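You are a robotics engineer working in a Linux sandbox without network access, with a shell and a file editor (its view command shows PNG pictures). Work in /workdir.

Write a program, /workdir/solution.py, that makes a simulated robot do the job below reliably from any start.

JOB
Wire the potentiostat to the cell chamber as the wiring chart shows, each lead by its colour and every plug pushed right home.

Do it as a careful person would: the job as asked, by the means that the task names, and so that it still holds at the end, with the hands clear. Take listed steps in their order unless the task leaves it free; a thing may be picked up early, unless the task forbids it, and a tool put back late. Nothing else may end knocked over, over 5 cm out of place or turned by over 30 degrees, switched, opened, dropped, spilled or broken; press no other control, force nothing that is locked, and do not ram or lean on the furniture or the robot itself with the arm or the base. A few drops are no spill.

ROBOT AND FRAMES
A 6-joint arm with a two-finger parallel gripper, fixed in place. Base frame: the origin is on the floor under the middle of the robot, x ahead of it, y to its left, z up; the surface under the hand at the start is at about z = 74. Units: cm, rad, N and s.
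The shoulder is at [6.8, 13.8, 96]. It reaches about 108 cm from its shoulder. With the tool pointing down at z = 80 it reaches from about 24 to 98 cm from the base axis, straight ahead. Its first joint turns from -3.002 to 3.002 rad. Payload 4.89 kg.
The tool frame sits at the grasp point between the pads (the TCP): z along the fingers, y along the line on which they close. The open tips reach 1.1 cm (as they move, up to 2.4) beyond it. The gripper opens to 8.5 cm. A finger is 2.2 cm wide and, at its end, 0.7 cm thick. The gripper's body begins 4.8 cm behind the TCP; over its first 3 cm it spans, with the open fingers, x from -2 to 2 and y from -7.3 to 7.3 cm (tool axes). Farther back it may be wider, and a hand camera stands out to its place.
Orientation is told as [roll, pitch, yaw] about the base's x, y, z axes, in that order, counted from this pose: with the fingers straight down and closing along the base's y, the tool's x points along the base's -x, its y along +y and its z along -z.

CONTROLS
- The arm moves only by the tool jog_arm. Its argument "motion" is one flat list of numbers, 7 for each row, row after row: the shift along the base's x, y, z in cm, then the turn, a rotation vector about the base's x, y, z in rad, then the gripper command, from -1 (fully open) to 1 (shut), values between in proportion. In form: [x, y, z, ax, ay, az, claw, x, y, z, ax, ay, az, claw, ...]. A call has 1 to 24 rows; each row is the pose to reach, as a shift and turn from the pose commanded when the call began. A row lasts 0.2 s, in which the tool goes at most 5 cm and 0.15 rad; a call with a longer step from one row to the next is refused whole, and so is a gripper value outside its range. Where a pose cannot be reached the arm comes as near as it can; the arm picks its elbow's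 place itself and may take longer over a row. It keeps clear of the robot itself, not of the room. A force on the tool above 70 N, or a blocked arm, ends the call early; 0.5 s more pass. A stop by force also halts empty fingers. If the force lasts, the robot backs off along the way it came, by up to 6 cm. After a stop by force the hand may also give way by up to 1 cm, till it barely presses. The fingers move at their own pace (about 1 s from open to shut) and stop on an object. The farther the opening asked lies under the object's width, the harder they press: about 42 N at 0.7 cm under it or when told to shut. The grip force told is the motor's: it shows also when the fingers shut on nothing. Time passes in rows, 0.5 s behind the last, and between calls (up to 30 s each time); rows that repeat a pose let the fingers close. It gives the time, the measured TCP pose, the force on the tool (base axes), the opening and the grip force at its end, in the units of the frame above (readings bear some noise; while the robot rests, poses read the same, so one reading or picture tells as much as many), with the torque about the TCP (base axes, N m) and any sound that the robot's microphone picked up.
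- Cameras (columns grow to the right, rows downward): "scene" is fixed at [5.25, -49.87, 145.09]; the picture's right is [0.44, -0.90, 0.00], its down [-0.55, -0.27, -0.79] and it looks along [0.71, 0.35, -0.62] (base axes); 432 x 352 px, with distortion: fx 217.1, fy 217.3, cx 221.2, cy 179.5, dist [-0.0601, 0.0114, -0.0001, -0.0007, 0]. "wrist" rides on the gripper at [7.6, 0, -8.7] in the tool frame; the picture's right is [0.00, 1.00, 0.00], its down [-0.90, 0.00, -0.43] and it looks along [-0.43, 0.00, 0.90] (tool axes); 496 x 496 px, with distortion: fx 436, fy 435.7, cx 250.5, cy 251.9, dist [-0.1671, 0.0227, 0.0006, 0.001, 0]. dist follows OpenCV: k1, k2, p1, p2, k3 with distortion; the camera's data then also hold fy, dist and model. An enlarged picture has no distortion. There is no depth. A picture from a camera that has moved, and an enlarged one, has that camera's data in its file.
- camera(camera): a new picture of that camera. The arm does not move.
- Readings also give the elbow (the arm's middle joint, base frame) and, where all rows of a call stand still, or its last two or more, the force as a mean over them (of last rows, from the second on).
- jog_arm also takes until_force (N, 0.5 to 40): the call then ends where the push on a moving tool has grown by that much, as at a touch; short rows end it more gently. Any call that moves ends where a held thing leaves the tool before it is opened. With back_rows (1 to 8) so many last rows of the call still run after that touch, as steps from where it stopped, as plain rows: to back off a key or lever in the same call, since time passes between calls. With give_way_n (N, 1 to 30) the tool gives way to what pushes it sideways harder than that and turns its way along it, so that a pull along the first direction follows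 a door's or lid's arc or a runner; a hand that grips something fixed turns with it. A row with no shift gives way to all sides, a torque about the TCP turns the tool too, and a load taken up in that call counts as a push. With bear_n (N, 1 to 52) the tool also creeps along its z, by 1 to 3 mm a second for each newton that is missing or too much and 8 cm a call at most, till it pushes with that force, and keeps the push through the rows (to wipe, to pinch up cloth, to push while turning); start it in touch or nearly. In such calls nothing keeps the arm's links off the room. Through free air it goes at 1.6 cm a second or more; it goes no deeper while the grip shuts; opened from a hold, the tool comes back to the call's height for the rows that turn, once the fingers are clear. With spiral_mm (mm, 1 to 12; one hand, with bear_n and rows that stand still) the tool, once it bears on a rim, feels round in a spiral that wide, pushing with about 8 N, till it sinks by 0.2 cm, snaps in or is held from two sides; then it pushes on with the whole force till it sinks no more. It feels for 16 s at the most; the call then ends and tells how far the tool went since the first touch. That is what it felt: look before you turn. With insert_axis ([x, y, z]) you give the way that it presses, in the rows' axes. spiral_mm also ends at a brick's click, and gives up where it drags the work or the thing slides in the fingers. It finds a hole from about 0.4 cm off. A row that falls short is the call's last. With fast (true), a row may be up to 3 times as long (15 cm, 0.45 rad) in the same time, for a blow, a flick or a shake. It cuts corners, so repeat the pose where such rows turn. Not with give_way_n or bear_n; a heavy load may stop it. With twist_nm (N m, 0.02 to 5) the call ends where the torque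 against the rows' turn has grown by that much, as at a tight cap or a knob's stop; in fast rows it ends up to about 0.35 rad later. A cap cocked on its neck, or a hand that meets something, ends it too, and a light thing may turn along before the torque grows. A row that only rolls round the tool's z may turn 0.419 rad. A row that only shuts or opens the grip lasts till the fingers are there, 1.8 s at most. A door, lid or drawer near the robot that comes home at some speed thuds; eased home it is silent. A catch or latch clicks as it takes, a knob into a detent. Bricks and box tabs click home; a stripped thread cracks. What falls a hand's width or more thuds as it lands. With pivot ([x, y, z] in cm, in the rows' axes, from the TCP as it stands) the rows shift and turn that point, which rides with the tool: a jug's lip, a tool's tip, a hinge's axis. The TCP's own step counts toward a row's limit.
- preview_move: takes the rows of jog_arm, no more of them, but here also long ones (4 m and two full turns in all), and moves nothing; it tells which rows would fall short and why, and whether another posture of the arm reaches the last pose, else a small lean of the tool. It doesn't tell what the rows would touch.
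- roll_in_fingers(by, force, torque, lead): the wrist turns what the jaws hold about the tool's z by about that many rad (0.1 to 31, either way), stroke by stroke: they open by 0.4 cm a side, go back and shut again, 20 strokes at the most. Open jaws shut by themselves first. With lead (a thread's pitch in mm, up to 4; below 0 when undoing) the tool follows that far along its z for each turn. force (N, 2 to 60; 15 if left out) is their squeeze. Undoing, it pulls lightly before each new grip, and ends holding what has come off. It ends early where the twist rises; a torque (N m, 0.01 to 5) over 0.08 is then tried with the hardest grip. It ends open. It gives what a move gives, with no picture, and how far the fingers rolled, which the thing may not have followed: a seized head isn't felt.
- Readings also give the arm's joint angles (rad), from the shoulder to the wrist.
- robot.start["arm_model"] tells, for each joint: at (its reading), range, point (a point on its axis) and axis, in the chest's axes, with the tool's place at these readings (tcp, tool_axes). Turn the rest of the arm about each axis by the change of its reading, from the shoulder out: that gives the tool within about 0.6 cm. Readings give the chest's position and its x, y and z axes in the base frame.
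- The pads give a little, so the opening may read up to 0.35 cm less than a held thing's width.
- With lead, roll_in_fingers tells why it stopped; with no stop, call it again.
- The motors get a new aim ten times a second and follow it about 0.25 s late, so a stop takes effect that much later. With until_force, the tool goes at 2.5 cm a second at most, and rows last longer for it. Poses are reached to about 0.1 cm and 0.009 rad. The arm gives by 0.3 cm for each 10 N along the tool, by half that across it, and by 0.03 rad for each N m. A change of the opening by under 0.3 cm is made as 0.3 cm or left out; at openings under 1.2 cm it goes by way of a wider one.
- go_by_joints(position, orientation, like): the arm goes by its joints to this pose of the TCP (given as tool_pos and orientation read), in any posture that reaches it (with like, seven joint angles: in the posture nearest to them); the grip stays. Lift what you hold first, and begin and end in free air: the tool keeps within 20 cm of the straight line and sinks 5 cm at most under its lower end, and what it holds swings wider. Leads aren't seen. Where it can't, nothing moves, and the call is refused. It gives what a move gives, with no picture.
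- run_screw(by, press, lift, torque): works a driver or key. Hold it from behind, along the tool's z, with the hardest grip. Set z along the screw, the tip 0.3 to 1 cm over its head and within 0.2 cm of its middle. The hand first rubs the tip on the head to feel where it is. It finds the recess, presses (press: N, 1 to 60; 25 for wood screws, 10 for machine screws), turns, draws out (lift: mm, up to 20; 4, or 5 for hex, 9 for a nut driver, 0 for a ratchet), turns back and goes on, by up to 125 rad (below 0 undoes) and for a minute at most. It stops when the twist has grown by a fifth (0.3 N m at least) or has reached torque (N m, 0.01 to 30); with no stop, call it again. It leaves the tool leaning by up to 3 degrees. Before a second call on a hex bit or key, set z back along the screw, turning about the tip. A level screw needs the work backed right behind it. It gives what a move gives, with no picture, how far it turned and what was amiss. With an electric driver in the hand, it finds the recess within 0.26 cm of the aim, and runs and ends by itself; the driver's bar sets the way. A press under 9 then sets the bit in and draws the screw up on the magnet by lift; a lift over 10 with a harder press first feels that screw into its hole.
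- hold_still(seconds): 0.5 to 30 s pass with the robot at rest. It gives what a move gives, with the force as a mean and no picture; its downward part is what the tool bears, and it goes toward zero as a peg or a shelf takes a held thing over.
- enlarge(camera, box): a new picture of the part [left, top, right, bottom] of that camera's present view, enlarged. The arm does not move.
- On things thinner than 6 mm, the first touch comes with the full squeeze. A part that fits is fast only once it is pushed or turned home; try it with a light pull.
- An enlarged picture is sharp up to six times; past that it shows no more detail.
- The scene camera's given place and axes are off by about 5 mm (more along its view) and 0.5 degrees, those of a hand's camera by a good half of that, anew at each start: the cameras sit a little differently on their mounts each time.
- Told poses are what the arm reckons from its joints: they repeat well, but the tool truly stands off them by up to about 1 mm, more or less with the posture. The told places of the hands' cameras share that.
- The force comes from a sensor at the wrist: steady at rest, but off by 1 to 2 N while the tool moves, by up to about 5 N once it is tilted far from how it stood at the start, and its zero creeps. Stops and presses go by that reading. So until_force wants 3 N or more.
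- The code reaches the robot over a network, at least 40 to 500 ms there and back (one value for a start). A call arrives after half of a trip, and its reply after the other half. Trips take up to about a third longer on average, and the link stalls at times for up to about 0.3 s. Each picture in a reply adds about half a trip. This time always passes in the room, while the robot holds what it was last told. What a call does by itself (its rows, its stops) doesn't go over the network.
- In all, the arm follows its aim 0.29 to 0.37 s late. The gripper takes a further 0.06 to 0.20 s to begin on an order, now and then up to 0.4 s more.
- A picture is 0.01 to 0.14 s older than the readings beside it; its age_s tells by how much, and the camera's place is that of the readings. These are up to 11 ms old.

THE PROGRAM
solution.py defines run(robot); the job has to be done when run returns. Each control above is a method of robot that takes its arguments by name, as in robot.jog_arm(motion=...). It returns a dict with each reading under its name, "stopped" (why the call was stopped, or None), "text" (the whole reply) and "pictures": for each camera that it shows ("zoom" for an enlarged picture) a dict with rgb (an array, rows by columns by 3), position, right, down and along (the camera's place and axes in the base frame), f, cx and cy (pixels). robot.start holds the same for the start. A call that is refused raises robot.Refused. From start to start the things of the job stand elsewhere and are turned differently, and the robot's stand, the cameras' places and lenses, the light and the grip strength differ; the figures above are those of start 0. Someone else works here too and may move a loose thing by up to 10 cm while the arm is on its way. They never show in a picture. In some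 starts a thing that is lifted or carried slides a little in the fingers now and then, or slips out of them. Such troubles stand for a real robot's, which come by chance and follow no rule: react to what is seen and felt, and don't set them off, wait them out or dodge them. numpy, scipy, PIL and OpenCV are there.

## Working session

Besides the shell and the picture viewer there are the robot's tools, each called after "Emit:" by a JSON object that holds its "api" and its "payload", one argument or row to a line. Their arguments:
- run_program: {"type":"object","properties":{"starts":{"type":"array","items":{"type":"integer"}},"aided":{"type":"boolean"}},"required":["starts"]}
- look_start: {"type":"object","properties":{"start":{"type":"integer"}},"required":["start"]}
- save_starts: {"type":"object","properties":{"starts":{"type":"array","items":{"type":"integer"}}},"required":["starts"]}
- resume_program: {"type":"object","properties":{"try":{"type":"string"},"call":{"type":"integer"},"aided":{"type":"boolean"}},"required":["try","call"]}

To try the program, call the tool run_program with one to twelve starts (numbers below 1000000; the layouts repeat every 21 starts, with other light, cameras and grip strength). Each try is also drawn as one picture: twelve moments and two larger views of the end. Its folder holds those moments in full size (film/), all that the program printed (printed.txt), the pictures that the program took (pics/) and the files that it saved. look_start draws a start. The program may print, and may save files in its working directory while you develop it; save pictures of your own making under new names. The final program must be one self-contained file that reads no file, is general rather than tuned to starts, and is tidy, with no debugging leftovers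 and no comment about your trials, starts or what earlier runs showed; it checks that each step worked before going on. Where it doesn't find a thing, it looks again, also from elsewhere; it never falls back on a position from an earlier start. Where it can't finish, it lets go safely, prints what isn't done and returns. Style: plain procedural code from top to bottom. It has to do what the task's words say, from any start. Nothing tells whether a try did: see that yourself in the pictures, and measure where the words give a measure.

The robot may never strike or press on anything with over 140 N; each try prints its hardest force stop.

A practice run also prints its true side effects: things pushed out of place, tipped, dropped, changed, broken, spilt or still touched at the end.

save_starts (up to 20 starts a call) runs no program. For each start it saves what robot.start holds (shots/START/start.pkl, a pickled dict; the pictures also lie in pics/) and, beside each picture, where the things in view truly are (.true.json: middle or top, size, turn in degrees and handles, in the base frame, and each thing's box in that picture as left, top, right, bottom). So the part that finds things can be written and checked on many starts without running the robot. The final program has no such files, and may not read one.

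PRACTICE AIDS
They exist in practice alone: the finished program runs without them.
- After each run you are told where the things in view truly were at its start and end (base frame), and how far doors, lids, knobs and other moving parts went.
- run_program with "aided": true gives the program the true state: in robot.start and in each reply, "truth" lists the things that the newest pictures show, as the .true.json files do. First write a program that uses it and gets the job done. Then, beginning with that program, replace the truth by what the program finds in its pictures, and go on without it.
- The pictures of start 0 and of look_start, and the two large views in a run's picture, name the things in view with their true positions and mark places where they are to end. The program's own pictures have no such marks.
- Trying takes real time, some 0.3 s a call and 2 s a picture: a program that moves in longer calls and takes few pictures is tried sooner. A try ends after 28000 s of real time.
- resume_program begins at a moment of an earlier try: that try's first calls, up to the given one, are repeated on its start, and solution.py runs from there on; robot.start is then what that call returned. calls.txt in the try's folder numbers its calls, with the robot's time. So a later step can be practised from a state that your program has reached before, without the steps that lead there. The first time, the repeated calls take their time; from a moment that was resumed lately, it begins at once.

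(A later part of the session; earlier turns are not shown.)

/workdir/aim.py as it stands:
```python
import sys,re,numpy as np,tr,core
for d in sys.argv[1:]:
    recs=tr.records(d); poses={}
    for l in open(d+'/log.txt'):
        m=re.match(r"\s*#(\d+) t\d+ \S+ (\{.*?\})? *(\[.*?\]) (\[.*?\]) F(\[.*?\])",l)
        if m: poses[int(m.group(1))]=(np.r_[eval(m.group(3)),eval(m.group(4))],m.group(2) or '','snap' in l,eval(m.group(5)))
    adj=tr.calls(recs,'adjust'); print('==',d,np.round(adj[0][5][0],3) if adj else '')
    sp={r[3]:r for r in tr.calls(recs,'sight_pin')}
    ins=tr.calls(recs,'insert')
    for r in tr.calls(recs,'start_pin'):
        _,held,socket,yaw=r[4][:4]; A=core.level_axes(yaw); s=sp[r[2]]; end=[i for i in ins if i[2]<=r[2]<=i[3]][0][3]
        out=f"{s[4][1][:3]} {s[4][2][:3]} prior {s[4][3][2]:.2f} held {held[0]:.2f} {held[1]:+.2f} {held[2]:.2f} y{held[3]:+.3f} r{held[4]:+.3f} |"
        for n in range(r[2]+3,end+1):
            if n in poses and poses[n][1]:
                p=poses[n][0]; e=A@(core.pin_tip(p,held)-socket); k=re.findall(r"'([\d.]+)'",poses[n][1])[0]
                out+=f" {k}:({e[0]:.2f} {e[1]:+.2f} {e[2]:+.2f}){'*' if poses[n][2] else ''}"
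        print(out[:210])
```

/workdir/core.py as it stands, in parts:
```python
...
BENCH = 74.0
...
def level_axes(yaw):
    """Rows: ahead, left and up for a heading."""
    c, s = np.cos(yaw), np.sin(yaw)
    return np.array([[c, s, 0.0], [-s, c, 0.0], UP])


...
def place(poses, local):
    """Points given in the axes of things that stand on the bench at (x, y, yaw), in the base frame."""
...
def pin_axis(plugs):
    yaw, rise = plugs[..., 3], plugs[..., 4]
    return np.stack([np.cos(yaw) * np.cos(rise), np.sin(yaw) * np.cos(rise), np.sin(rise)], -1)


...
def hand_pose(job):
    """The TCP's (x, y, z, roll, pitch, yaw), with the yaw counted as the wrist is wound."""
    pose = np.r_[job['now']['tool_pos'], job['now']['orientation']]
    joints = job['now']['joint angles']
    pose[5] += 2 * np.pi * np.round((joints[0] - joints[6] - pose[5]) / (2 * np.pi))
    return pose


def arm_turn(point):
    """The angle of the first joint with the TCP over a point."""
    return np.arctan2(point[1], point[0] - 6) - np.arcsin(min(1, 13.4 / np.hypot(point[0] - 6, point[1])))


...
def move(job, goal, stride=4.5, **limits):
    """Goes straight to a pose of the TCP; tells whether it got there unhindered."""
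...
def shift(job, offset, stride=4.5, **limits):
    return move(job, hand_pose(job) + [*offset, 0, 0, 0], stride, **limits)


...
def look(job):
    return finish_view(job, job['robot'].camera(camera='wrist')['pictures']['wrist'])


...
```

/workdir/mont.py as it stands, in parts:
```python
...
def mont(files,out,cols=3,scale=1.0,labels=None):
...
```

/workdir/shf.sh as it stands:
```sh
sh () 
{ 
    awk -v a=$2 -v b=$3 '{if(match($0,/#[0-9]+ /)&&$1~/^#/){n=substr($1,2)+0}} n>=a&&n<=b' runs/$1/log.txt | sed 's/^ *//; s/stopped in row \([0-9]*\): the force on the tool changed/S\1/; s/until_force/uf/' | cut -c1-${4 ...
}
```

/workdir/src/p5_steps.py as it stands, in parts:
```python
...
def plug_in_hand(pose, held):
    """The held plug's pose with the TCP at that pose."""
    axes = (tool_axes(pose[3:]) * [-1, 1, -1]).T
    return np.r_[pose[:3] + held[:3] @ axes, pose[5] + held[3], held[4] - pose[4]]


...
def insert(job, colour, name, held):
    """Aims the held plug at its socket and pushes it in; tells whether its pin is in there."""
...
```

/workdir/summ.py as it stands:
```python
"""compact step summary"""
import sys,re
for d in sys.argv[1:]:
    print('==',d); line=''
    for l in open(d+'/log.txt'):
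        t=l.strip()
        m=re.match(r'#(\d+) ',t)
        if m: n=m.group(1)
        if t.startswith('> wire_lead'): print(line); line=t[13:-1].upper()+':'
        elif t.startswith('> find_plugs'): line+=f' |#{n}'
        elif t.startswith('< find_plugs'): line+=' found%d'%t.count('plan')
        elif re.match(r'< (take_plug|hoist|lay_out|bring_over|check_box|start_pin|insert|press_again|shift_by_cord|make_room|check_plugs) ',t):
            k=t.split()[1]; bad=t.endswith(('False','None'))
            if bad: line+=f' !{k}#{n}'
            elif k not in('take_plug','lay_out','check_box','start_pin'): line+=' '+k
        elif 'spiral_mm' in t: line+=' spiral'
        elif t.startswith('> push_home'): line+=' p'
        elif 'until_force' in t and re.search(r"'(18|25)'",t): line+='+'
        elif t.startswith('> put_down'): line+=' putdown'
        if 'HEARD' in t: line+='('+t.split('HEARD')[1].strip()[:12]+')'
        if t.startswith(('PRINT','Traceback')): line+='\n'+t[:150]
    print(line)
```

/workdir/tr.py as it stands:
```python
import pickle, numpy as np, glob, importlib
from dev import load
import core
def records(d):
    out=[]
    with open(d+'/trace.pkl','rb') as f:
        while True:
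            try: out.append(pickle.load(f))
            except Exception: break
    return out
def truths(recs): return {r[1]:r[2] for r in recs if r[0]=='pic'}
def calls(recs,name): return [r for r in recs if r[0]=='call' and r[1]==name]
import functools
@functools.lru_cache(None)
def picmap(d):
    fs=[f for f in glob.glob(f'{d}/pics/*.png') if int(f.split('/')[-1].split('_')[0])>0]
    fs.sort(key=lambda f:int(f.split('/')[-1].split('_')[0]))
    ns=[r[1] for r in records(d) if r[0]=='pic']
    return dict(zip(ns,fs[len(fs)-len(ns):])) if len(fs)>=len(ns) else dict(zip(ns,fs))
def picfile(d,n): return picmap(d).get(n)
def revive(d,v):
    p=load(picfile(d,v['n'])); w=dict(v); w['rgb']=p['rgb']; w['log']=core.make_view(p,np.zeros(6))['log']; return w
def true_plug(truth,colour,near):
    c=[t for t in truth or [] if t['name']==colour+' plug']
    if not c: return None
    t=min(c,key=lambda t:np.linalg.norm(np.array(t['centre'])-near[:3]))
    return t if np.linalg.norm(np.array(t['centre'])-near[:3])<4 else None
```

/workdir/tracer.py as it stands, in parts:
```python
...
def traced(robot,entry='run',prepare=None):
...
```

```bash
cd /workdir; python3 summ.py runs/014_start* | cut -c1-700
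```

```text
== runs/014_start25
 make_room
YELLOW: |#20 found2 hoist p+ insert p+(snap) press_again !check_plugs#65 |#65 found1 bring_over p+(snap) insert
RED: |#90 found2 hoist p+ insert p+(snap) press_again !check_plugs#134 |#134 found1 bring_over p+(snap) insert
WHITE: |#159 found2 hoist p+ insert p+(snap) press_again !check_plugs#203 |#203 found1 bring_over p+(snap) insert
BLUE: |#228 found2 hoist spiral p+ insert p+(snap) press_again !check_plugs#273 |#273 found1 bring_over p+(snap) insert
GREEN: |#298 found2 hoist p+(snap) insert |#333 found1 bring_over p+(snap) insert check_plugs check_plugs
PRINT Done: all ten plugs are home.
== runs/014_start37
 make_room
YELLOW: |#20 found2 hoist p+(snap) insert |#54 found1 bring_over p+(snap) insert
RED: |#79 found2 hoist p+(snap) insert |#113 found1 bring_over p+(snap) insert
WHITE: |#138 found2 hoist p+(snap) insert |#172 found1 bring_over p+(snap) insert
BLUE: |#197 found2 hoist p+(snap) insert |#231 found1 bring_over p+(snap) insert
GREEN: |#256 found2 hoist p+(snap) insert |#289 found1 bring_over p+(snap) insert check_plugs check_plugs
PRINT Done: all ten plugs are home.
== runs/014_start38
 make_room
YELLOW: |#20 found2 hoist p+(snap) insert |#54 found1 bring_over p+(snap) insert
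RED: |#79 found2 hoist !insert#107 putdown |#113 found2 hoist p+(snap) insert |#148 found1 bring_over p+(snap) insert
WHITE: |#173 found2 hoist p+(snap) insert |#207 found1 bring_over p+(snap) insert
BLUE: |#232 found2 hoist p+(snap) insert |#264 found1 bring_over p+(snap) insert
GREEN: |#289 found2 hoist !insert#315 putdown |#321 found1 hoist p+(snap) insert |#357 found1 bring_over !insert#375 putdown |#381 found1 bring_over !insert#399 putdown |#405 found1 putdown shift_by_cord |#423 found1 bring_over !insert#441 putdown |#447 found1 putdown shift_by_cord !press_again#465 !check_plugs#467 p+ press_again !check_plugs#477
YELLOW: |#477 found1 putdown shift_by_cord |#495 found1 putdown shift_by_cord |#513 found1 putdown shift_by_cord |#532 found1 putdown shift_by_cord |#544 found1 putdown shift_by_cord |#559 found1 putdown shift_by_cord |#571 found1 putdown shift_by_cord
RED:
WHITE:
BLUE:
GREEN: |#586 found1 bring_over !insert#604 putdown |#610 found1 putdown shift_by_cord |#628 found1 bring_over !insert#646 putdown |#652 found1 putdown shift_by_cord |#664 found1 putdown shift_by_cord |#682 found1 putdown shift_by_cord |#694 found1 putdown shift_by_cord check_plugs check_plugs
YELLOW: |#720 found1 putdown shift_by_cord |#737 found1 putdown shift_by_cord |#754 found1 putdown shift_by_cord |#769 found1 putdown shift_by_cord |#783 found1 putdown shift_by_cord |#800 found1 putdown shift_by_cord |#817 found1 putdown shift_by_cord
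RED:
WHITE:
BLUE:
GREEN: |#832 found1 bring_over !insert#850 putdown |#856 found1 bring_over !insert#874 putdown |#880 found1 putdown shift_by_cord |#898 found1 putdown shift_by_cord |#916 found1 putdown shift_by_cord |#928 found1 putdown shift_by_cord |#946 found1 putdown shift_by_cord check_plugs p+ press_again !check_plugs#979
PRINT Not plugged in: yellow at the potentiostat, green at the potentiostat
PRINT Not every plug was seen to be right home at: chamber
== runs/014_start40
 make_room
YELLOW: |#20 found2 hoist p+(snap) insert |#54 found1 bring_over p+(snap) insert
RED: |#79 found2 hoist p+(snap) insert |#113 found1 bring_over p+(snap) insert
WHITE: |#138 found2 hoist p+(snap) insert |#172 found1 bring_over p+(snap) insert
BLUE: |#197 found2 hoist p+(snap) insert |#229 found1 bring_over p+(snap) insert
GREEN: |#254 found2 hoist p+(snap) insert |#289 found1 bring_over p+(snap) insert check_plugs check_plugs
PRINT Done: all ten plugs are home.
```

View /workdir/runs/014_start38/film.png

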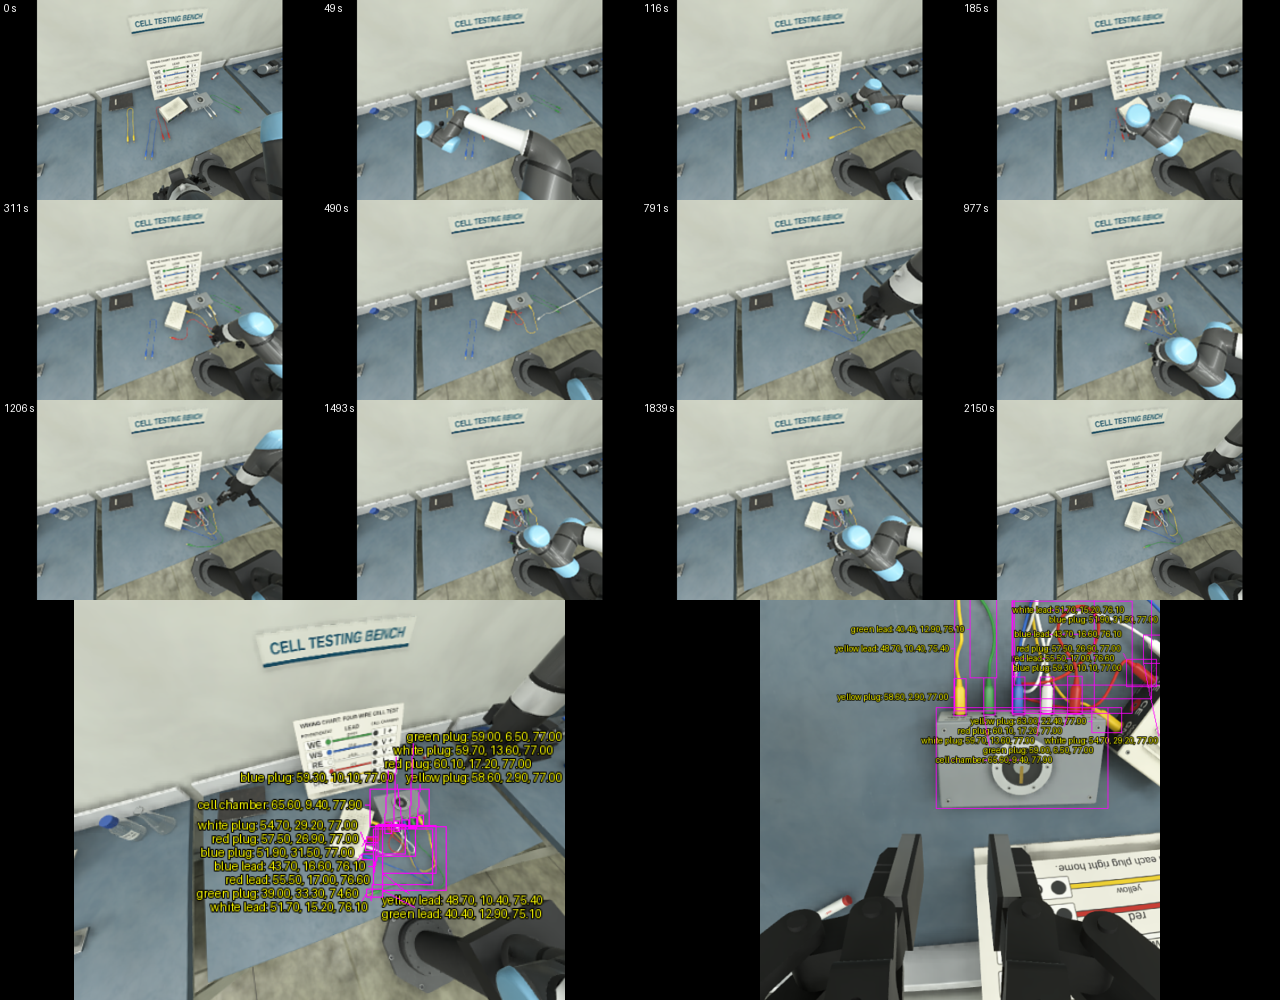

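```bash
cd /workdir && . ./shf.sh; f(){ grep -v "fit_plug\|right_way\|plugs_near\|locate_plug\|close_view"; }; sh 014_start38 86 112 150 | f; echo; sh 014_start38 368 376 170 | f; echo; sh 014_start25 44 64 170 | f
```

```text
#86 t188 2  [50.82, 46.87, 86.53] [0.0, 0.002, 3.073] F[0.1, -0.5, -0.2] w2.48
#87 enlarge wrist [143, 115, 359, 330]
< view_plug  = [plan, [48.672, 46.868, 74.554, 3.075, 0.0]]
#88 t190 1  [50.65, 46.73, 85.0] [-0.002, 0.002, 3.073] F[-0.1, -0.1, -0.1] w2.48
#89 t195 17 {'uf': '8'} [50.65, 46.73, 76.62] [0.0, 0.0, 3.082] F[0.2, -0.3, 0.3] w2.48
#90 t196 1  [50.66, 46.75, 76.63] [0.007, -0.002, 3.082] F[0.4, 0.3, 0.2] w1.24
< take_plug  = [1.988, 0.0, -2.16, 0.0, -0.002]
> hoist []
#91 t198 1 {'uf': '8'} [50.65, 46.74, 78.58] [0.007, -0.002, 3.082] F[-0.1, 0.2, -0.7] w1.24
#92 t205 9 {'uf': '8'} [40.11, 46.74, 89.07] [0.0, -0.005, 3.082] F[0.2, 0.0, -0.6] w1.24 STOP S9 by as much as was asked; the commanded pose now lies
#93 t213 9 {'uf': '22'} [54.4, 37.21, 89.09] [0.002, 0.002, 3.082] F[0.0, 0.0, -0.3] w1.24
#94 t229 20 {'uf': '22'} [54.36, 37.18, 128.34] [-0.005, 0.002, 3.084] F[0.4, 0.7, -6.7] w1.24
#95 t232 3 {'uf': '22'} [54.41, 37.24, 133.88] [0.002, 0.0, 3.075] F[0.3, 0.3, -6.2] w1.24
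#96 t241 10 {'uf': '22'} [38.57, 46.68, 133.98] [0.004, 0.0, 3.084] F[0.4, 0.2, -0.9] w1.24
< hoist  = True
> lay_out [red, chamber]
#97 t246 20  [46.68, 44.91, 133.96] [0.0, -0.002, 0.312] F[-0.2, 0.0, -0.7] w1.24
#98 t247 2  [47.45, 44.78, 133.97] [-0.005, 0.0, 0.033] F[0.1, 0.3, -0.8] w1.24
> clear_spot [red, [45.015, 47.837]]
#99 camera wrist 
< clear_spot  = [44.973, 47.837]
#100 t248 1  [47.51, 44.75, 134.06] [-0.005, 0.0, 0.033] F[0.1, 0.4, -1.0] w1.24
#101 t250 5  [47.36, 44.71, 124.99] [0.003, -0.002, 0.033] F[0.6, 0.2, -0.7] w1.24
#102 t255 17  [51.77, 15.59, 111.85] [0.003, -0.002, 0.033] F[0.2, 0.1, -0.6] w1.24
#103 t258 12  [51.59, 15.53, 88.64] [0.003, 0.0, 0.033] F[0.4, 0.5, -0.4] w1.24
< lay_out  = True
> insert [red, chamber, [1.988, 0.0, -2.16, 0.0, -0.002]]
#104 t260 6 {'uf': '10'} [51.77, 15.62, 88.7] [-0.004, -0.693, 0.035] F[-0.8, 0.6, -0.3] w1.24
> check_box [chamber]
#105 camera wrist 
< follow_box [view#105, array(1330,), [61.572, 8.641, 0.033], 0.900] = [[61.609, 8.691, 0.03], 0.772]
< check_box  = True
#106 t262 5  [54.26, 15.71, 85.13] [0.001, -0.012, 0.033] F[-0.2, 0.1, -0.1] w1.24
#107 t266 13 {'uf': '6'} [55.71, 15.74, 79.92] [0.0, 0.0, 0.028] F[0.7, 0.8, 2.7] w1.24 STOP S13 by as much as was asked; the commanded pose now lies 
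< insert  = False
> put_down [red]
#108 t274 10 {'uf': '8'} [47.97, 15.74, 97.88] [-0.001, 0.0, 0.028] F[0.4, 0.1, -0.7] w1.24
> clear_spot [red, [45.015, 15.740]]
#109 camera wrist 
< clear_spot  = [44.973, 18.54]
#110 t281 8 {'uf': '8'} [44.92, 18.47, 84.08] [-0.001, 0.0, 0.028] F[-0.1, 0.0, -0.3] w1.24
#111 t284 8 {'uf': '5'} [45.0, 18.59, 79.89] [0.0, 0.0, 0.028] F[0.0, 1.4, 2.3] w1.24 STOP S6 by as much as was asked; the commanded pose now lies on 
#112 t286 1  [44.98, 18.46, 79.8] [0.0, 0.0, 0.028] F[0.4, 0.0, -0.9] w2.52

#368 t931 1 {'uf': '8'} [40.33, 33.49, 78.6] [0.0, -0.002, 1.602] F[0.0, 0.1, -1.3] w1.24
#369 t935 4 {'uf': '8'} [40.27, 33.44, 86.49] [0.002, -0.002, 1.602] F[-0.1, 0.1, -1.6] w1.24
#370 t939 6 {'uf': '8'} [43.59, 26.94, 88.68] [0.0, 0.002, 0.886] F[-0.5, 0.6, -1.1] w1.24
< bring_over  = True
> insert [green, potentiostat, [2.0, 0.0, -2.127, 0.0, -0.002]]
#371 t941 6 {'uf': '10'} [43.56, 26.9, 88.72] [-0.007, -0.698, 0.883] F[-1.4, 0.6, 0.4] w1.24
> check_box [potentiostat]
#372 camera wrist 
< follow_box [view#372, array(1330,), [55.267, 29.796, 0.885], 0.900] = [[55.317, 29.821, 0.88], 0.473]
< check_box  = True
#373 t943 5  [45.17, 29.0, 85.04] [0.004, -0.007, 0.876] F[-0.6, 0.3, -1.1] w1.24
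#374 t947 13 {'uf': '6'} [46.16, 30.08, 79.16] [0.004, -0.007, 0.876] F[-0.4, 0.4, -0.6] w1.24
> sight_pin [green, potentiostat, [2.0, 0.0, -2.127, 0.0, -0.002]]
#375 enlarge wrist [125, 243, 378, 496]
< find_socket [view#375, [49.769, 34.41, 77.0], 0.880, 0.500] = [[50.045, 34.182, 76.995], 0.132]
< sight_pin  = None
< insert  = False
> put_down [green]
#376 t958 10 {'uf': '8'} [42.32, 30.07, 97.95] [-0.004, 0.002, 0.883] F[-0.4, 0.0, -1.4] w1.24
> clear_spot [green, [39.293, 30.080]]

#44 t105 7 {'uf': '12'} [33.52, 11.87, 98.75] [0.007, -0.445, -0.295] F[0.7, 0.9, -0.5] w1.24
#45 camera wrist 
< follow_box [view#45, array(1330,), [47.876, 7.524, -0.292], 10.500] = [[47.839, 7.474, -0.292], 0.768]
< check_box  = True
#46 t118 7  [38.91, 2.64, 85.11] [-0.007, -0.019, -0.29] F[0.3, 0.6, 1.0] w1.24
#47 t122 13 {'uf': '6'} [40.34, 2.13, 79.28] [0.002, -0.011, -0.297] F[0.8, 0.4, 0.7] w1.24
> sight_pin [yellow, chamber, [2.022, 0.0, -2.211, 0.0, -0.007]]
#48 enlarge wrist [124, 245, 375, 496]
< find_socket [view#48, [45.769, 0.578, 77.0], -0.292, 0.500] = [[45.8, 0.681, 76.98], 0.866]
< sight_pin  = [[2.07, -0.037, -2.105, 0.0, 0.034], [45.777, 0.687, 77.0]]
> start_pin [[2.07, -0.037, -2.105, 0.0, 0.034], [45.777, 0.687, 77.0], -0.292]
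#49 t125 3 {'uf': '9'} [41.79, 1.97, 79.13] [-0.002, 0.035, -0.287] F[0.8, 0.0, 0.3] w1.24
#50 t126 1 {'uf': '9'} [41.78, 1.97, 79.14] [-0.002, 0.024, -0.296] F[-0.1, 0.5, 0.6] w1.24
#51 t131 24 {'uf': '9'} [43.46, 1.44, 78.99] [-0.002, 0.035, -0.297] F[0.6, 0.6, -3.6] w1.24 STOP S21 by as much as was asked; the commanded pose now lies on the r
< push [[0.958, -0.288, 0.0], 2.500, 9] = None
< start_pin  = [2.07, -0.037, -2.105, 0.0, 0.034]
> push_home [[2.07, -0.037, -2.105, 0.0, 0.034], [45.777, 0.687, 77.0], -0.292]
#52 t132 1  [43.45, 1.4, 78.99] [0.007, 0.033, -0.29] F[0.8, -1.2, -5.5] w1.24
#53 t135 11 {'uf': '18'} [43.6, 1.36, 79.01] [0.007, 0.038, -0.29] F[-0.5, -0.5, -3.2] w1.24 STOP S9 by as much as was asked; the commanded pose now lies on the ro
< push [[0.958, -0.288, 0.0], 1.034, 18] = None
< push_home  = None
< insert  = True
#54 t136 1  [43.59, 1.26, 79.15] [0.007, 0.021, -0.29] F[0.1, 0.3, 0.0] w2.52
#55 t138 2  [43.54, 1.26, 86.51] [0.007, 0.021, -0.29] F[0.3, -0.1, -0.1] w2.52
> check_plugs [chamber]
#56 t140 3  [41.48, 9.44, 91.77] [-0.004, -0.297, -0.292] F[0.8, 0.4, 0.0] w8.52
> check_box [chamber]
#57 camera wrist 
< follow_box [view#57, array(1330,), [47.839, 7.474, -0.292], 0.900] = [[47.864, 7.449, -0.291], 0.937]
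< check_box  = True
#58 enlarge wrist [83, 40, 418, 375]
> seating [view#58, yellow, chamber]
< seating  = 0.500
> press_again [[45.796, 0.552, 77.0], -0.291, 0.500]
#59 t142 3  [43.35, 1.26, 86.47] [0.005, -0.002, -0.29] F[0.6, 0.6, 0.3] w2.52
#60 t146 15 {'uf': '8'} [43.37, 1.26, 78.95] [0.002, -0.003, -0.29] F[0.5, 0.5, 0.3] w2.52
#61 t148 1  [43.42, 1.37, 78.94] [-0.003, -0.003, -0.284] F[1.6, 3.9, 0.3] w1.24
> push_home [[2.0, 0.0, -2.0, 0.0, 0.0], [45.796, 0.552, 77.0], -0.291]
#62 t149 1  [43.42, 1.39, 78.93] [0.002, -0.007, -0.292] F[2.4, 3.2, 0.6] w1.24
#63 t152 12 {'uf': '18'} [43.98, 1.25, 78.95] [0.0, 0.002, -0.293] F[-14.3, 6.9, 3.8] w1.24 HEARD snap
< push [[0.958, -0.287, 0.0], 1.103, 18] = None
< push_home  = None
< press_again  = True
#64 t154 1  [43.98, 1.25, 78.96] [0.0, 0.004, -0.293] F[0.3, 0.5, 0.2] w2.52
```

```bash
cd /workdir && python3 - <<'EOF'
import tr,mont
d='runs/014_start38'; recs=tr.records(d); T=tr.truths(recs)
last={}
for n,t in T.items():
    for x in t or []:
        if x['name'] in('potentiostat','cell chamber'):
            k=(x['centre'],x['yaw'])
            if last.get(x['name'])!=k: print(n,x['name'],k); last[x['name']]=k
ns=sorted(tr.picmap(d))
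mont.mont([tr.picfile(d,n) for n in ns if n in(81,82) or 95<n<116 or 370<n<375][:6],'tmp/a.png',3,1.0)
EOF
```

```text
10 cell chamber ([67.0, 8.8, 77.9], -88.0)
16 potentiostat ([67.6, 32.1, 77.6], -74.0)
115 potentiostat ([61.8, 32.1, 77.6], -39.0)
497 cell chamber ([66.9, 8.9, 77.9], -89.0)
515 cell chamber ([66.6, 9.0, 77.9], -91.0)
534 cell chamber ([66.1, 9.3, 77.9], -94.0)
561 cell chamber ([65.7, 9.4, 77.9], -96.0)
601 potentiostat ([61.8, 32.2, 77.6], -39.0)
717 cell chamber ([65.6, 9.4, 77.9], -97.0)
739 cell chamber ([65.5, 9.4, 77.9], -97.0)
756 cell chamber ([65.4, 9.4, 77.9], -98.0)
802 cell chamber ([65.3, 9.4, 77.9], -98.0)
819 cell chamber ([65.2, 9.4, 77.9], -98.0)
```

View /workdir/tmp/a.png

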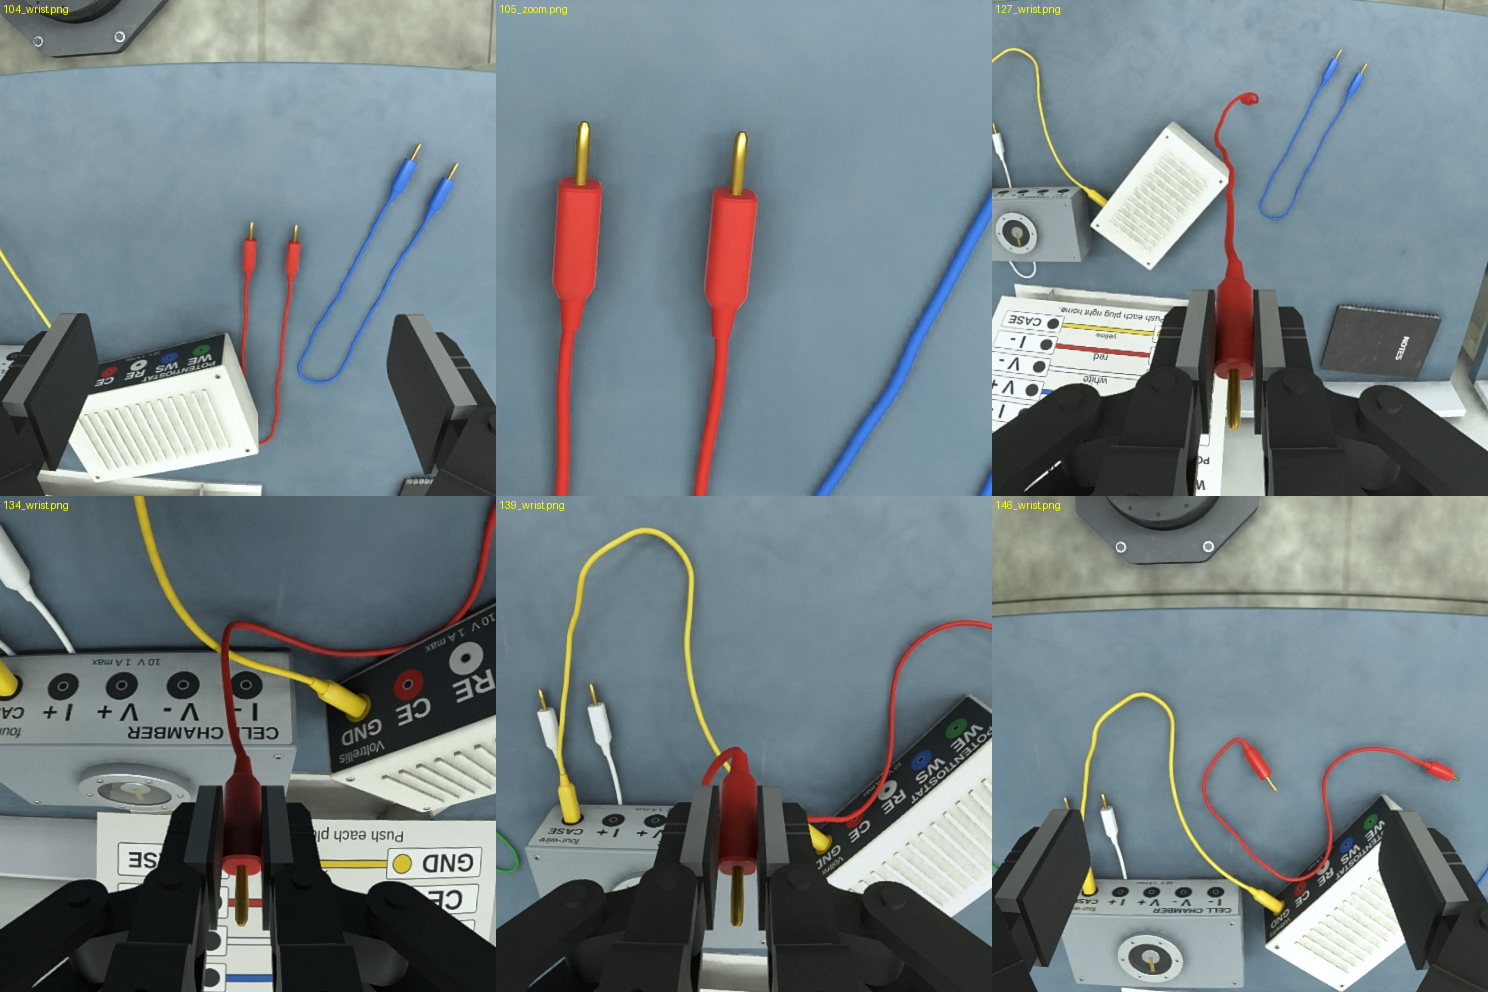

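```bash
cd /workdir && grep -n "follow_box" runs/014_start38/log.txt | head -14 | cut -c1-170; grep -h "follow_box" runs/014_start{25,37,40}/log.txt runs/013*/log.txt | sed 's/.*\], \([0-9.]*\)\] = .*, \([-0-9.]*\)\]$/\1 \2/' | sort | awk '{printf "%s:%s ",$1,$2}'; python3 - <<'EOF'
import tr,mont
d='runs/014_start38'; recs=tr.records(d)
ns=[c[4][0]['n'] for c in tr.calls(recs,'follow_box')]
d2='runs/014_start25'; n2=[c[4][0]['n'] for c in tr.calls(tr.records(d2),'follow_box')]
mont.mont([tr.picfile(d,n) for n in ns[4:7]]+[tr.picfile(d2,n) for n in n2[:2]]+[tr.picfile(d2,48)],'tmp/a.png',3,1.0)
EOF
```

```text
125:      < follow_box [view#44, array(1330,), [61.572, 8.678, 0.031], 0.900] = [[61.572, 8.641, 0.033], 0.851]
180:      < follow_box [view#69, array(1330,), [61.929, 30.396, 0.287], 0.900] = [[61.854, 30.296, 0.284], 0.889]
253:      < follow_box [view#105, array(1330,), [61.572, 8.641, 0.033], 0.900] = [[61.609, 8.691, 0.03], 0.772]
317:      < follow_box [view#136, array(1330,), [61.854, 30.296, 0.284], 0.900] = [[62.592, 30.483, 0.371], 0.131]
320:      < follow_box [view#138, array(1330,), [61.854, 30.296, 0.284], 10.500] = [[55.279, 29.821, 0.885], 0.494]
375:      < follow_box [view#163, array(1330,), [61.609, 8.691, 0.03], 0.900] = [[61.622, 8.678, 0.028], 0.670]
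446:      < follow_box [view#197, array(1330,), [55.279, 29.821, 0.885], 0.900] = [[55.242, 29.758, 0.888], 0.506]
501:      < follow_box [view#222, array(1330,), [61.622, 8.678, 0.028], 0.900] = [[61.609, 8.678, 0.031], 0.938]
570:      < follow_box [view#254, array(1330,), [61.609, 8.678, 0.031], 0.900] = [[61.609, 8.653, 0.034], 0.831]
625:      < follow_box [view#279, array(1330,), [55.242, 29.758, 0.888], 0.900] = [[55.279, 29.796, 0.89], 0.488]
695:      < follow_box [view#312, array(1330,), [55.279, 29.796, 0.89], 0.900] = [[55.267, 29.796, 0.885], 0.472]
770:      < follow_box [view#347, array(1330,), [61.609, 8.653, 0.034], 0.900] = [[61.559, 8.628, 0.032], 0.809]
825:      < follow_box [view#372, array(1330,), [55.267, 29.796, 0.885], 0.900] = [[55.317, 29.821, 0.88], 0.473]
877:      < follow_box [view#396, array(1330,), [55.317, 29.821, 0.88], 0.900] = [[55.267, 29.796, 0.885], 0.479]
0.900:0.207 0.900:0.217 0.900:0.328 0.900:0.380 0.900:0.644 0.900:0.647 0.900:0.649 0.900:0.664 0.900:0.677 0.900:0.698 0.900:0.703 0.900:0.716 0.900:0.719 0.900:0.723 0.900:0.728 0.900:0.736 0.900:0.739 0.900:0.747 0.900:0.750 0.900:0.762 0.900:0.769 0.900:0.776 0.900:0.781 0.900:0.788 0.900:0.792 0.900:0.795 0.900:0.804 0.900:0.809 0.900:0.847 0.900:0.851 0.900:0.869 0.900:0.873 0.900:0.873 0.900:0.879 0.900:0.883 0.900:0.890 0.900:0.890 0.900:0.891 0.900:0.891 0.900:0.895 0.900:0.899 0.900:0.900 0.900:0.900 0.900:0.902 0.900:0.904 0.900:0.906 0.900:0.915 0.900:0.917 0.900:0.920 0.900:0.921 0.900:0.922 0.900:0.923 0.900:0.923 0.900:0.925 0.900:0.925 0.900:0.927 0.900:0.929 0.900:0.931 0.900:0.932 0.900:0.933 0.900:0.934 0.900:0.934 0.900:0.935 0.900:0.935 0.900:0.936 0.900:0.937 0.900:0.938 0.900:0.941 0.900:0.943 0.900:0.944 0.900:0.947 0.900:0.957 0.900:0.958 0.900:0.958 0.900:0.962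 0.900:0.962 0.900:0.962 0.900:0.963 0.900:0.964 0.900:0.964 0.900:0.966 0.900:0.966 0.900:0.967 0.900:0.969 0.900:0.969 0.900:0.970 0.900:0.971 0.900:0.972 0.900:0.974 0.900:0.974 0.900:0.975 0.900:0.976 0.900:0.978 10.500:0.594 10.500:0.768 10.500:0.909 10.500:0.915 
```

View /workdir/tmp/a.png

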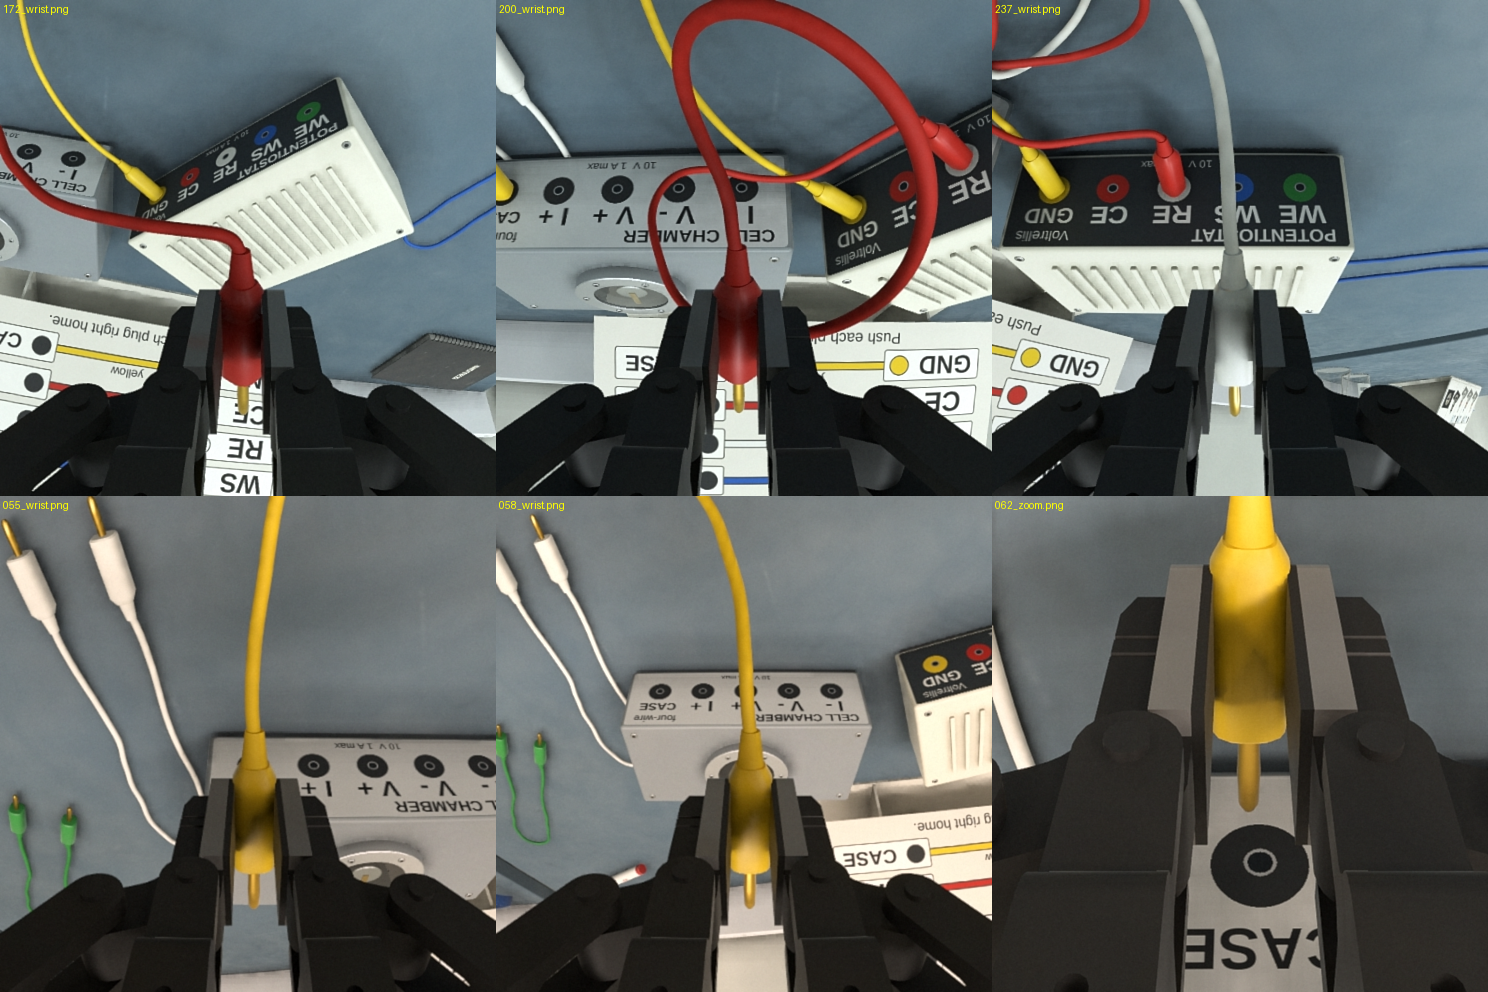

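```bash
cd /workdir && python3 aim.py runs/014_start25 runs/014_start37 runs/014_start40 | cut -c1-190; python3 - <<'EOF'
import tr,core,numpy as np
from scipy.spatial.transform import Rotation
for d in ['runs/014_start25','runs/014_start40']:
    recs=tr.records(d); T=tr.truths(recs); fits=tr.calls(recs,'fit_plug')
    for s in tr.calls(recs,'sight_pin'):
        F=[x for x in fits if s[2]<x[2]<=s[3]]; v=F[0][4][0][0]
        pose=np.r_[v['tcp'],Rotation.from_matrix(v['tool']*[-1,1,-1]).as_euler('xyz')]
        p=core.plug_in_hand(pose,s[5][0]); t=tr.true_plug(T[v['n']],s[4][1],p)
        c=p[:3]-0.8*core.pin_axis(p)
        print(d[-2:],s[3],s[4][1][:3],s[4][2][:3],'centre err',np.round(core.level_axes(p[3])@(c-t['centre']),2),'rise est %.3f true %.3f'%(p[4],np.radians(t['tilt']-90)),'pitch %.3f'%pose[4])
EOF
. ./shf.sh; sh 014_start25 39 44 200 | grep "^#"
```

```text
== runs/014_start25 [-0.192  0.392  0.22   0.004 -0.002 -0.   ]
yel cha prior -2.21 held 2.07 -0.04 -2.11 y+0.000 r+0.034 | 9:(1.36 -0.01 -0.19) 18:(1.51 +0.00 -0.18)
yel pot prior -2.10 held 2.02 -0.03 -2.04 y-0.000 r+0.025 | 9:(1.33 +0.02 -0.04) 18:(1.83 +0.00 -0.03)*
red cha prior -2.15 held 1.96 -0.07 -2.16 y+0.000 r-0.009 | 9:(1.44 -0.02 -0.12) 18:(1.56 -0.02 -0.13)
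red pot prior -2.21 held 2.10 -0.03 -2.16 y-0.000 r+0.008 | 9:(1.51 -0.00 -0.08) 18:(2.01 -0.02 -0.11)*
whi pot prior -2.06 held 2.05 -0.08 -1.99 y-0.000 r+0.022 | 9:(1.40 +0.00 -0.04) 18:(1.55 -0.01 -0.05)
whi cha prior -2.10 held 2.02 -0.06 -2.05 y+0.000 r+0.017 | 9:(1.44 -0.00 -0.07) 18:(1.93 +0.01 -0.07)*
blu cha prior -2.09 held 2.07 -0.06 -1.91 y+0.000 r+0.109 | 9:(0.99 -0.02 -0.19) 10:(1.52 -0.03 -0.18) 18:(1.53 -0.03 -0.14)
blu pot prior -2.05 held 2.01 -0.03 -2.00 y+0.000 r+0.014 | 9:(1.40 +0.05 -0.00) 18:(1.87 +0.03 +0.00)*
gre pot prior -2.09 held 1.98 -0.05 -2.07 y+0.000 r+0.004 | 9:(1.50 +0.02 -0.05) 18:(1.98 +0.02 -0.09)*
gre cha prior -2.13 held 1.97 -0.02 -2.06 y-0.000 r-0.006 | 9:(1.46 +0.05 -0.08) 18:(1.96 +0.01 -0.10)*
== runs/014_start37 [ 0.027  0.125  0.619  0.001 -0.004 -0.004]
yel cha prior -2.37 held 2.05 -0.08 -2.31 y-0.000 r+0.005 | 9:(1.49 -0.02 -0.10) 18:(1.98 -0.02 -0.09)*
yel pot prior -2.09 held 2.04 -0.03 -2.06 y-0.000 r+0.004 | 9:(1.53 +0.02 -0.10) 18:(2.00 +0.04 -0.09)*
red cha prior -2.09 held 2.12 -0.08 -2.07 y-0.005 r-0.001 | 9:(1.46 -0.02 -0.11) 18:(1.99 -0.01 -0.13)*
red pot prior -2.11 held 2.09 -0.05 -2.06 y-0.005 r+0.006 | 9:(1.47 -0.01 -0.08) 18:(1.94 +0.02 -0.05)*
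whi pot prior -2.12 held 2.04 -0.05 -2.09 y-0.002 r+0.003 | 9:(1.44 +0.01 -0.07) 18:(1.94 +0.02 -0.06)*
whi cha prior -2.07 held 2.07 -0.06 -2.03 y-0.004 r-0.008 | 9:(1.53 -0.00 -0.09) 18:(1.99 -0.01 -0.12)*
blu cha prior -2.16 held 2.08 -0.04 -2.08 y-0.000 r+0.011 | 9:(1.43 +0.02 -0.10) 18:(1.94 +0.01 -0.13)*
blu pot prior -2.18 held 2.02 -0.01 -2.13 y-0.000 r+0.002 | 9:(1.45 +0.02 -0.09) 18:(1.99 +0.00 -0.09)*
gre pot prior -2.07 held 1.97 -0.04 -2.01 y-0.005 r+0.012 | 9:(1.51 +0.03 -0.04) 18:(1.97 +0.01 -0.07)*
gre cha prior -2.38 held 1.99 -0.06 -2.35 y-0.000 r-0.004 | 9:(1.42 +0.01 -0.11) 18:(1.97 +0.02 -0.08)*
== runs/014_start40 [-0.16   0.13   0.241  0.002 -0.001 -0.002]
yel cha prior -2.12 held 2.12 +0.01 -2.04 y+0.005 r+0.029 | 9:(1.58 +0.01 -0.19) 18:(2.05 +0.01 -0.16)*
yel pot prior -2.15 held 2.15 +0.01 -2.12 y+0.005 r+0.011 | 9:(1.44 -0.01 -0.09) 18:(1.99 -0.02 -0.07)*
red cha prior -2.14 held 2.21 +0.02 -2.10 y+0.005 r+0.012 | 9:(1.48 +0.02 -0.08) 18:(1.98 +0.01 -0.09)*
red pot prior -2.16 held 2.09 +0.02 -2.07 y+0.005 r+0.029 | 9:(1.51 -0.00 -0.10) 18:(2.00 +0.00 -0.10)*
whi pot prior -2.03 held 2.21 -0.00 -1.72 y+0.001 r+0.112 | 9:(1.38 -0.02 -0.13) 18:(1.98 -0.02 -0.14)*
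whi cha prior -2.13 held 2.08 -0.00 -2.10 y+0.000 r-0.002 | 9:(1.44 -0.00 -0.08) 18:(1.92 +0.02 -0.05)*
blu cha prior -2.08 held 2.09 +0.01 -2.07 y-0.000 r-0.000 | 9:(1.47 -0.03 -0.10) 18:(1.94 -0.03 -0.08)*
blu pot prior -2.08 held 2.05 -0.00 -2.06 y+0.000 r-0.013 | 9:(1.41 -0.01 -0.02) 18:(1.87 -0.04 -0.01)*
gre pot prior -2.09 held 2.14 -0.02 -2.04 y+0.005 r+0.014 | 9:(1.50 -0.04 -0.09) 18:(2.00 -0.01 -0.09)*
gre cha prior -2.09 held 2.11 +0.01 -2.04 y+0.000 r-0.002 | 9:(1.47 -0.00 -0.08) 18:(2.00 +0.01 -0.05)*
25 48 yel cha centre err [ 0.18 -0.03 -0.14] rise est 0.045 true 0.087 pitch -0.011
25 83 yel pot centre err [ 0.1  -0.07 -0.11] rise est 0.030 true 0.000 pitch -0.005
25 117 red cha centre err [ 0.07 -0.08 -0.08] rise est -0.001 true 0.035 pitch -0.008
25 152 red pot centre err [ 0.12 -0.05 -0.13] rise est 0.020 true 0.017 pitch -0.012
25 186 whi pot centre err [ 0.12 -0.09 -0.08] rise est 0.031 true 0.000 pitch -0.009
25 221 whi cha centre err [ 0.07 -0.06 -0.15] rise est 0.020 true 0.000 pitch -0.003
25 255 blu cha centre err [ 0.15 -0.04  0.  ] rise est 0.107 true 0.175 pitch 0.002
25 291 blu pot centre err [-0.02 -0.06 -0.06] rise est 0.019 true 0.000 pitch -0.005
25 326 gre pot centre err [ 0.15 -0.01 -0.08] rise est 0.011 true 0.000 pitch -0.007
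25 353 gre cha centre err [ 0.15 -0.05 -0.09] rise est 0.026 true 0.035 pitch -0.032
40 47 yel cha centre err [ 0.29 -0.01 -0.24] rise est 0.037 true 0.035 pitch -0.008
40 72 yel pot centre err [ 0.23 -0.   -0.11] rise est 0.013 true 0.000 pitch -0.002
40 106 red cha centre err [ 0.16 -0.02 -0.06] rise est 0.010 true 0.000 pitch 0.002
40 131 red pot centre err [ 0.18  0.04 -0.08] rise est 0.031 true 0.052 pitch -0.002
40 165 whi pot centre err [ 0.23 -0.02 -0.14] rise est 0.115 true 0.087 pitch -0.003
40 190 whi cha centre err [ 0.12 -0.04 -0.06] rise est 0.009 true 0.000 pitch -0.011
40 222 blu cha centre err [ 0.16 -0.02 -0.07] rise est 0.002 true 0.000 pitch -0.002
40 247 blu pot centre err [ 0.14  0.02 -0.02] rise est 0.013 true 0.017 pitch -0.026
40 282 gre pot centre err [ 0.15  0.01 -0.03] rise est 0.007 true 0.000 pitch 0.007
40 307 gre cha centre err [ 0.17 -0.01 -0.07] rise est 0.003 true 0.000 pitch -0.005
#39 t89 5  [40.24, 31.0, 124.98] [0.005, 0.007, -0.295] F[0.7, 0.2, 0.8] w1.24
#40 t93 16  [36.63, 3.4, 113.05] [0.0, 0.0, -0.293] F[1.1, 0.6, -0.3] w1.24
#41 t96 13  [36.54, 3.42, 88.74] [0.0, 0.0, -0.293] F[0.0, 0.7, 0.8] w1.24
#42 t98 6 {'uf': '10'} [36.62, 3.39, 88.71] [-0.005, -0.356, -0.285] F[1.2, 0.7, -0.5] w1.24
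#43 camera wrist 
#44 t105 7 {'uf': '12'} [33.52, 11.87, 98.75] [0.007, -0.445, -0.295] F[0.7, 0.9, -0.5] w1.24
```

```bash
cd /workdir && grep -B1 "'22'" runs/013_start{5,10,18,8}/log.txt runs/014_start38/log.txt | sed 's/stopped in row \([0-9]*\): the force.*/S\1/; s/runs.//; s/log.txt[-:] *//' | cut -c1-140; cat > solution.py <<'EOF'
import sys; sys.path.insert(0,'/workdir')
import numpy as np, tr
from tracer import traced
SRC=open('/workdir/tmp/src.txt').read().split()
def restore(core,robot,d,n):
    recs=tr.records(d)
    job=[r for r in recs if r[0]=='call' and r[2]<=n and r[4] and isinstance(r[4][0],dict) and 'boxes' in r[4][0] and r[1]=='hoist'][-1][4][0]
    job=dict(job,robot=robot,now=robot.start); job['opening']=0.0
    return job
def prepare(core,robot,log):
    job=restore(core,robot,'/workdir/'+SRC[0],int(SRC[1]))
    here=core.hand_pose(job); BENCH=74
    sides=[core.place(pose,[6,side,0]) for pose in job['boxes'].values() for side in (-12,12)]
    p=min(sides,key=lambda s:abs(s[1]-here[1])); yaw=core.arm_turn(p)
    print('side',p,yaw)
    core.move(job,[p[0],p[1],max(here[2],BENCH+25),0,0,here[5]],2,until_force=8)
    core.move(job,[p[0],p[1],BENCH+35,0,0,yaw],3)
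    core.move(job,[p[0],p[1],BENCH+40,0,-0.9,yaw],3)
    core.move(job,[p[0],p[1],BENCH+66,0,-0.9,yaw],1.5,until_force=4)
    for i in range(14):
        core.shift(job,[0,0,1],0.5,until_force=22)
        f=job['now']['force']; print(job['now']['tool_pos'],f)
        if i%4==3: robot.enlarge(camera='scene',box=[120,60,360,300])
    core.look(job)
def run(robot): traced(robot,prepare=prepare)
EOF
echo runs/014_start38 92 > tmp/src.txt
```

```text
013_start5/#170 t352 20 {'until_force': '8'} [48.0, -4.12, 95.33] [-0.003, 0.012, -2.73] F[3.9, 1.4, -6.3] w1.24 STOP S3
013_start5/#171 t360 9 {'until_force': '22'} [62.38, -14.6, 95.37] [0.0, -0.018, -2.726] F[-0.7, -0.2, -0.3] w1.24
013_start5/#172 t376 20 {'until_force': '22'} [62.43, -14.39, 133.96] [-0.003, -0.004, -2.725] F[-0.2, -0.6, -0.8] w1.24
013_start5/#173 t384 9 {'until_force': '22'} [48.0, -4.32, 134.0] [-0.003, -0.002, -2.733] F[0.2, -0.8, -0.3] w1.24
--
013_start10/#93 t203 20 {'until_force': '8'} [42.86, 34.22, 103.97] [-0.002, -0.002, 2.993] F[1.9, -0.5, -2.2] w1.25 STOP S8
013_start10/#94 t210 9 {'until_force': '22'} [58.97, 30.11, 103.94] [-0.002, -0.002, 2.993] F[-0.1, -0.1, -0.1] w1.25
013_start10/#95 t223 16 {'until_force': '22'} [59.04, 30.15, 134.0] [-0.003, 0.003, 2.993] F[0.6, -0.4, -0.2] w1.25
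013_start10/#96 t230 9 {'until_force': '22'} [42.76, 34.25, 133.97] [-0.003, 0.003, 2.993] F[0.2, 0.1, -0.4] w1.25
--
013_start8/#92 t229 20 {'until_force': '8'} [45.07, 22.08, 109.66] [0.006, 0.0, -2.803] F[1.6, 0.3, -2.6] w1.24 STOP S11
013_start8/#93 t237 9 {'until_force': '22'} [60.83, 26.48, 109.63] [0.005, 0.004, -2.798] F[-0.3, 0.6, -1.5] w1.24
013_start8/#94 t248 13 {'until_force': '22'} [60.97, 26.59, 134.05] [0.005, 0.004, -2.789] F[0.2, 0.5, -1.2] w1.24
013_start8/#95 t255 9 {'until_force': '22'} [44.95, 22.01, 133.95] [0.005, 0.003, -2.807] F[-0.3, 0.5, -1.5] w1.24
--
014_start38/#92 t205 9 {'until_force': '8'} [40.11, 46.74, 89.07] [0.0, -0.005, 3.082] F[0.2, 0.0, -0.6] w1.24 STOP S9
014_start38/#93 t213 9 {'until_force': '22'} [54.4, 37.21, 89.09] [0.002, 0.002, 3.082] F[0.0, 0.0, -0.3] w1.24
014_start38/#94 t229 20 {'until_force': '22'} [54.36, 37.18, 128.34] [-0.005, 0.002, 3.084] F[0.4, 0.7, -6.7] w1.24
014_start38/#95 t232 3 {'until_force': '22'} [54.41, 37.24, 133.88] [0.002, 0.0, 3.075] F[0.3, 0.3, -6.2] w1.24
014_start38/#96 t241 10 {'until_force': '22'} [38.57, 46.68, 133.98] [0.004, 0.0, 3.084] F[0.4, 0.2, -0.9] w1.24
```

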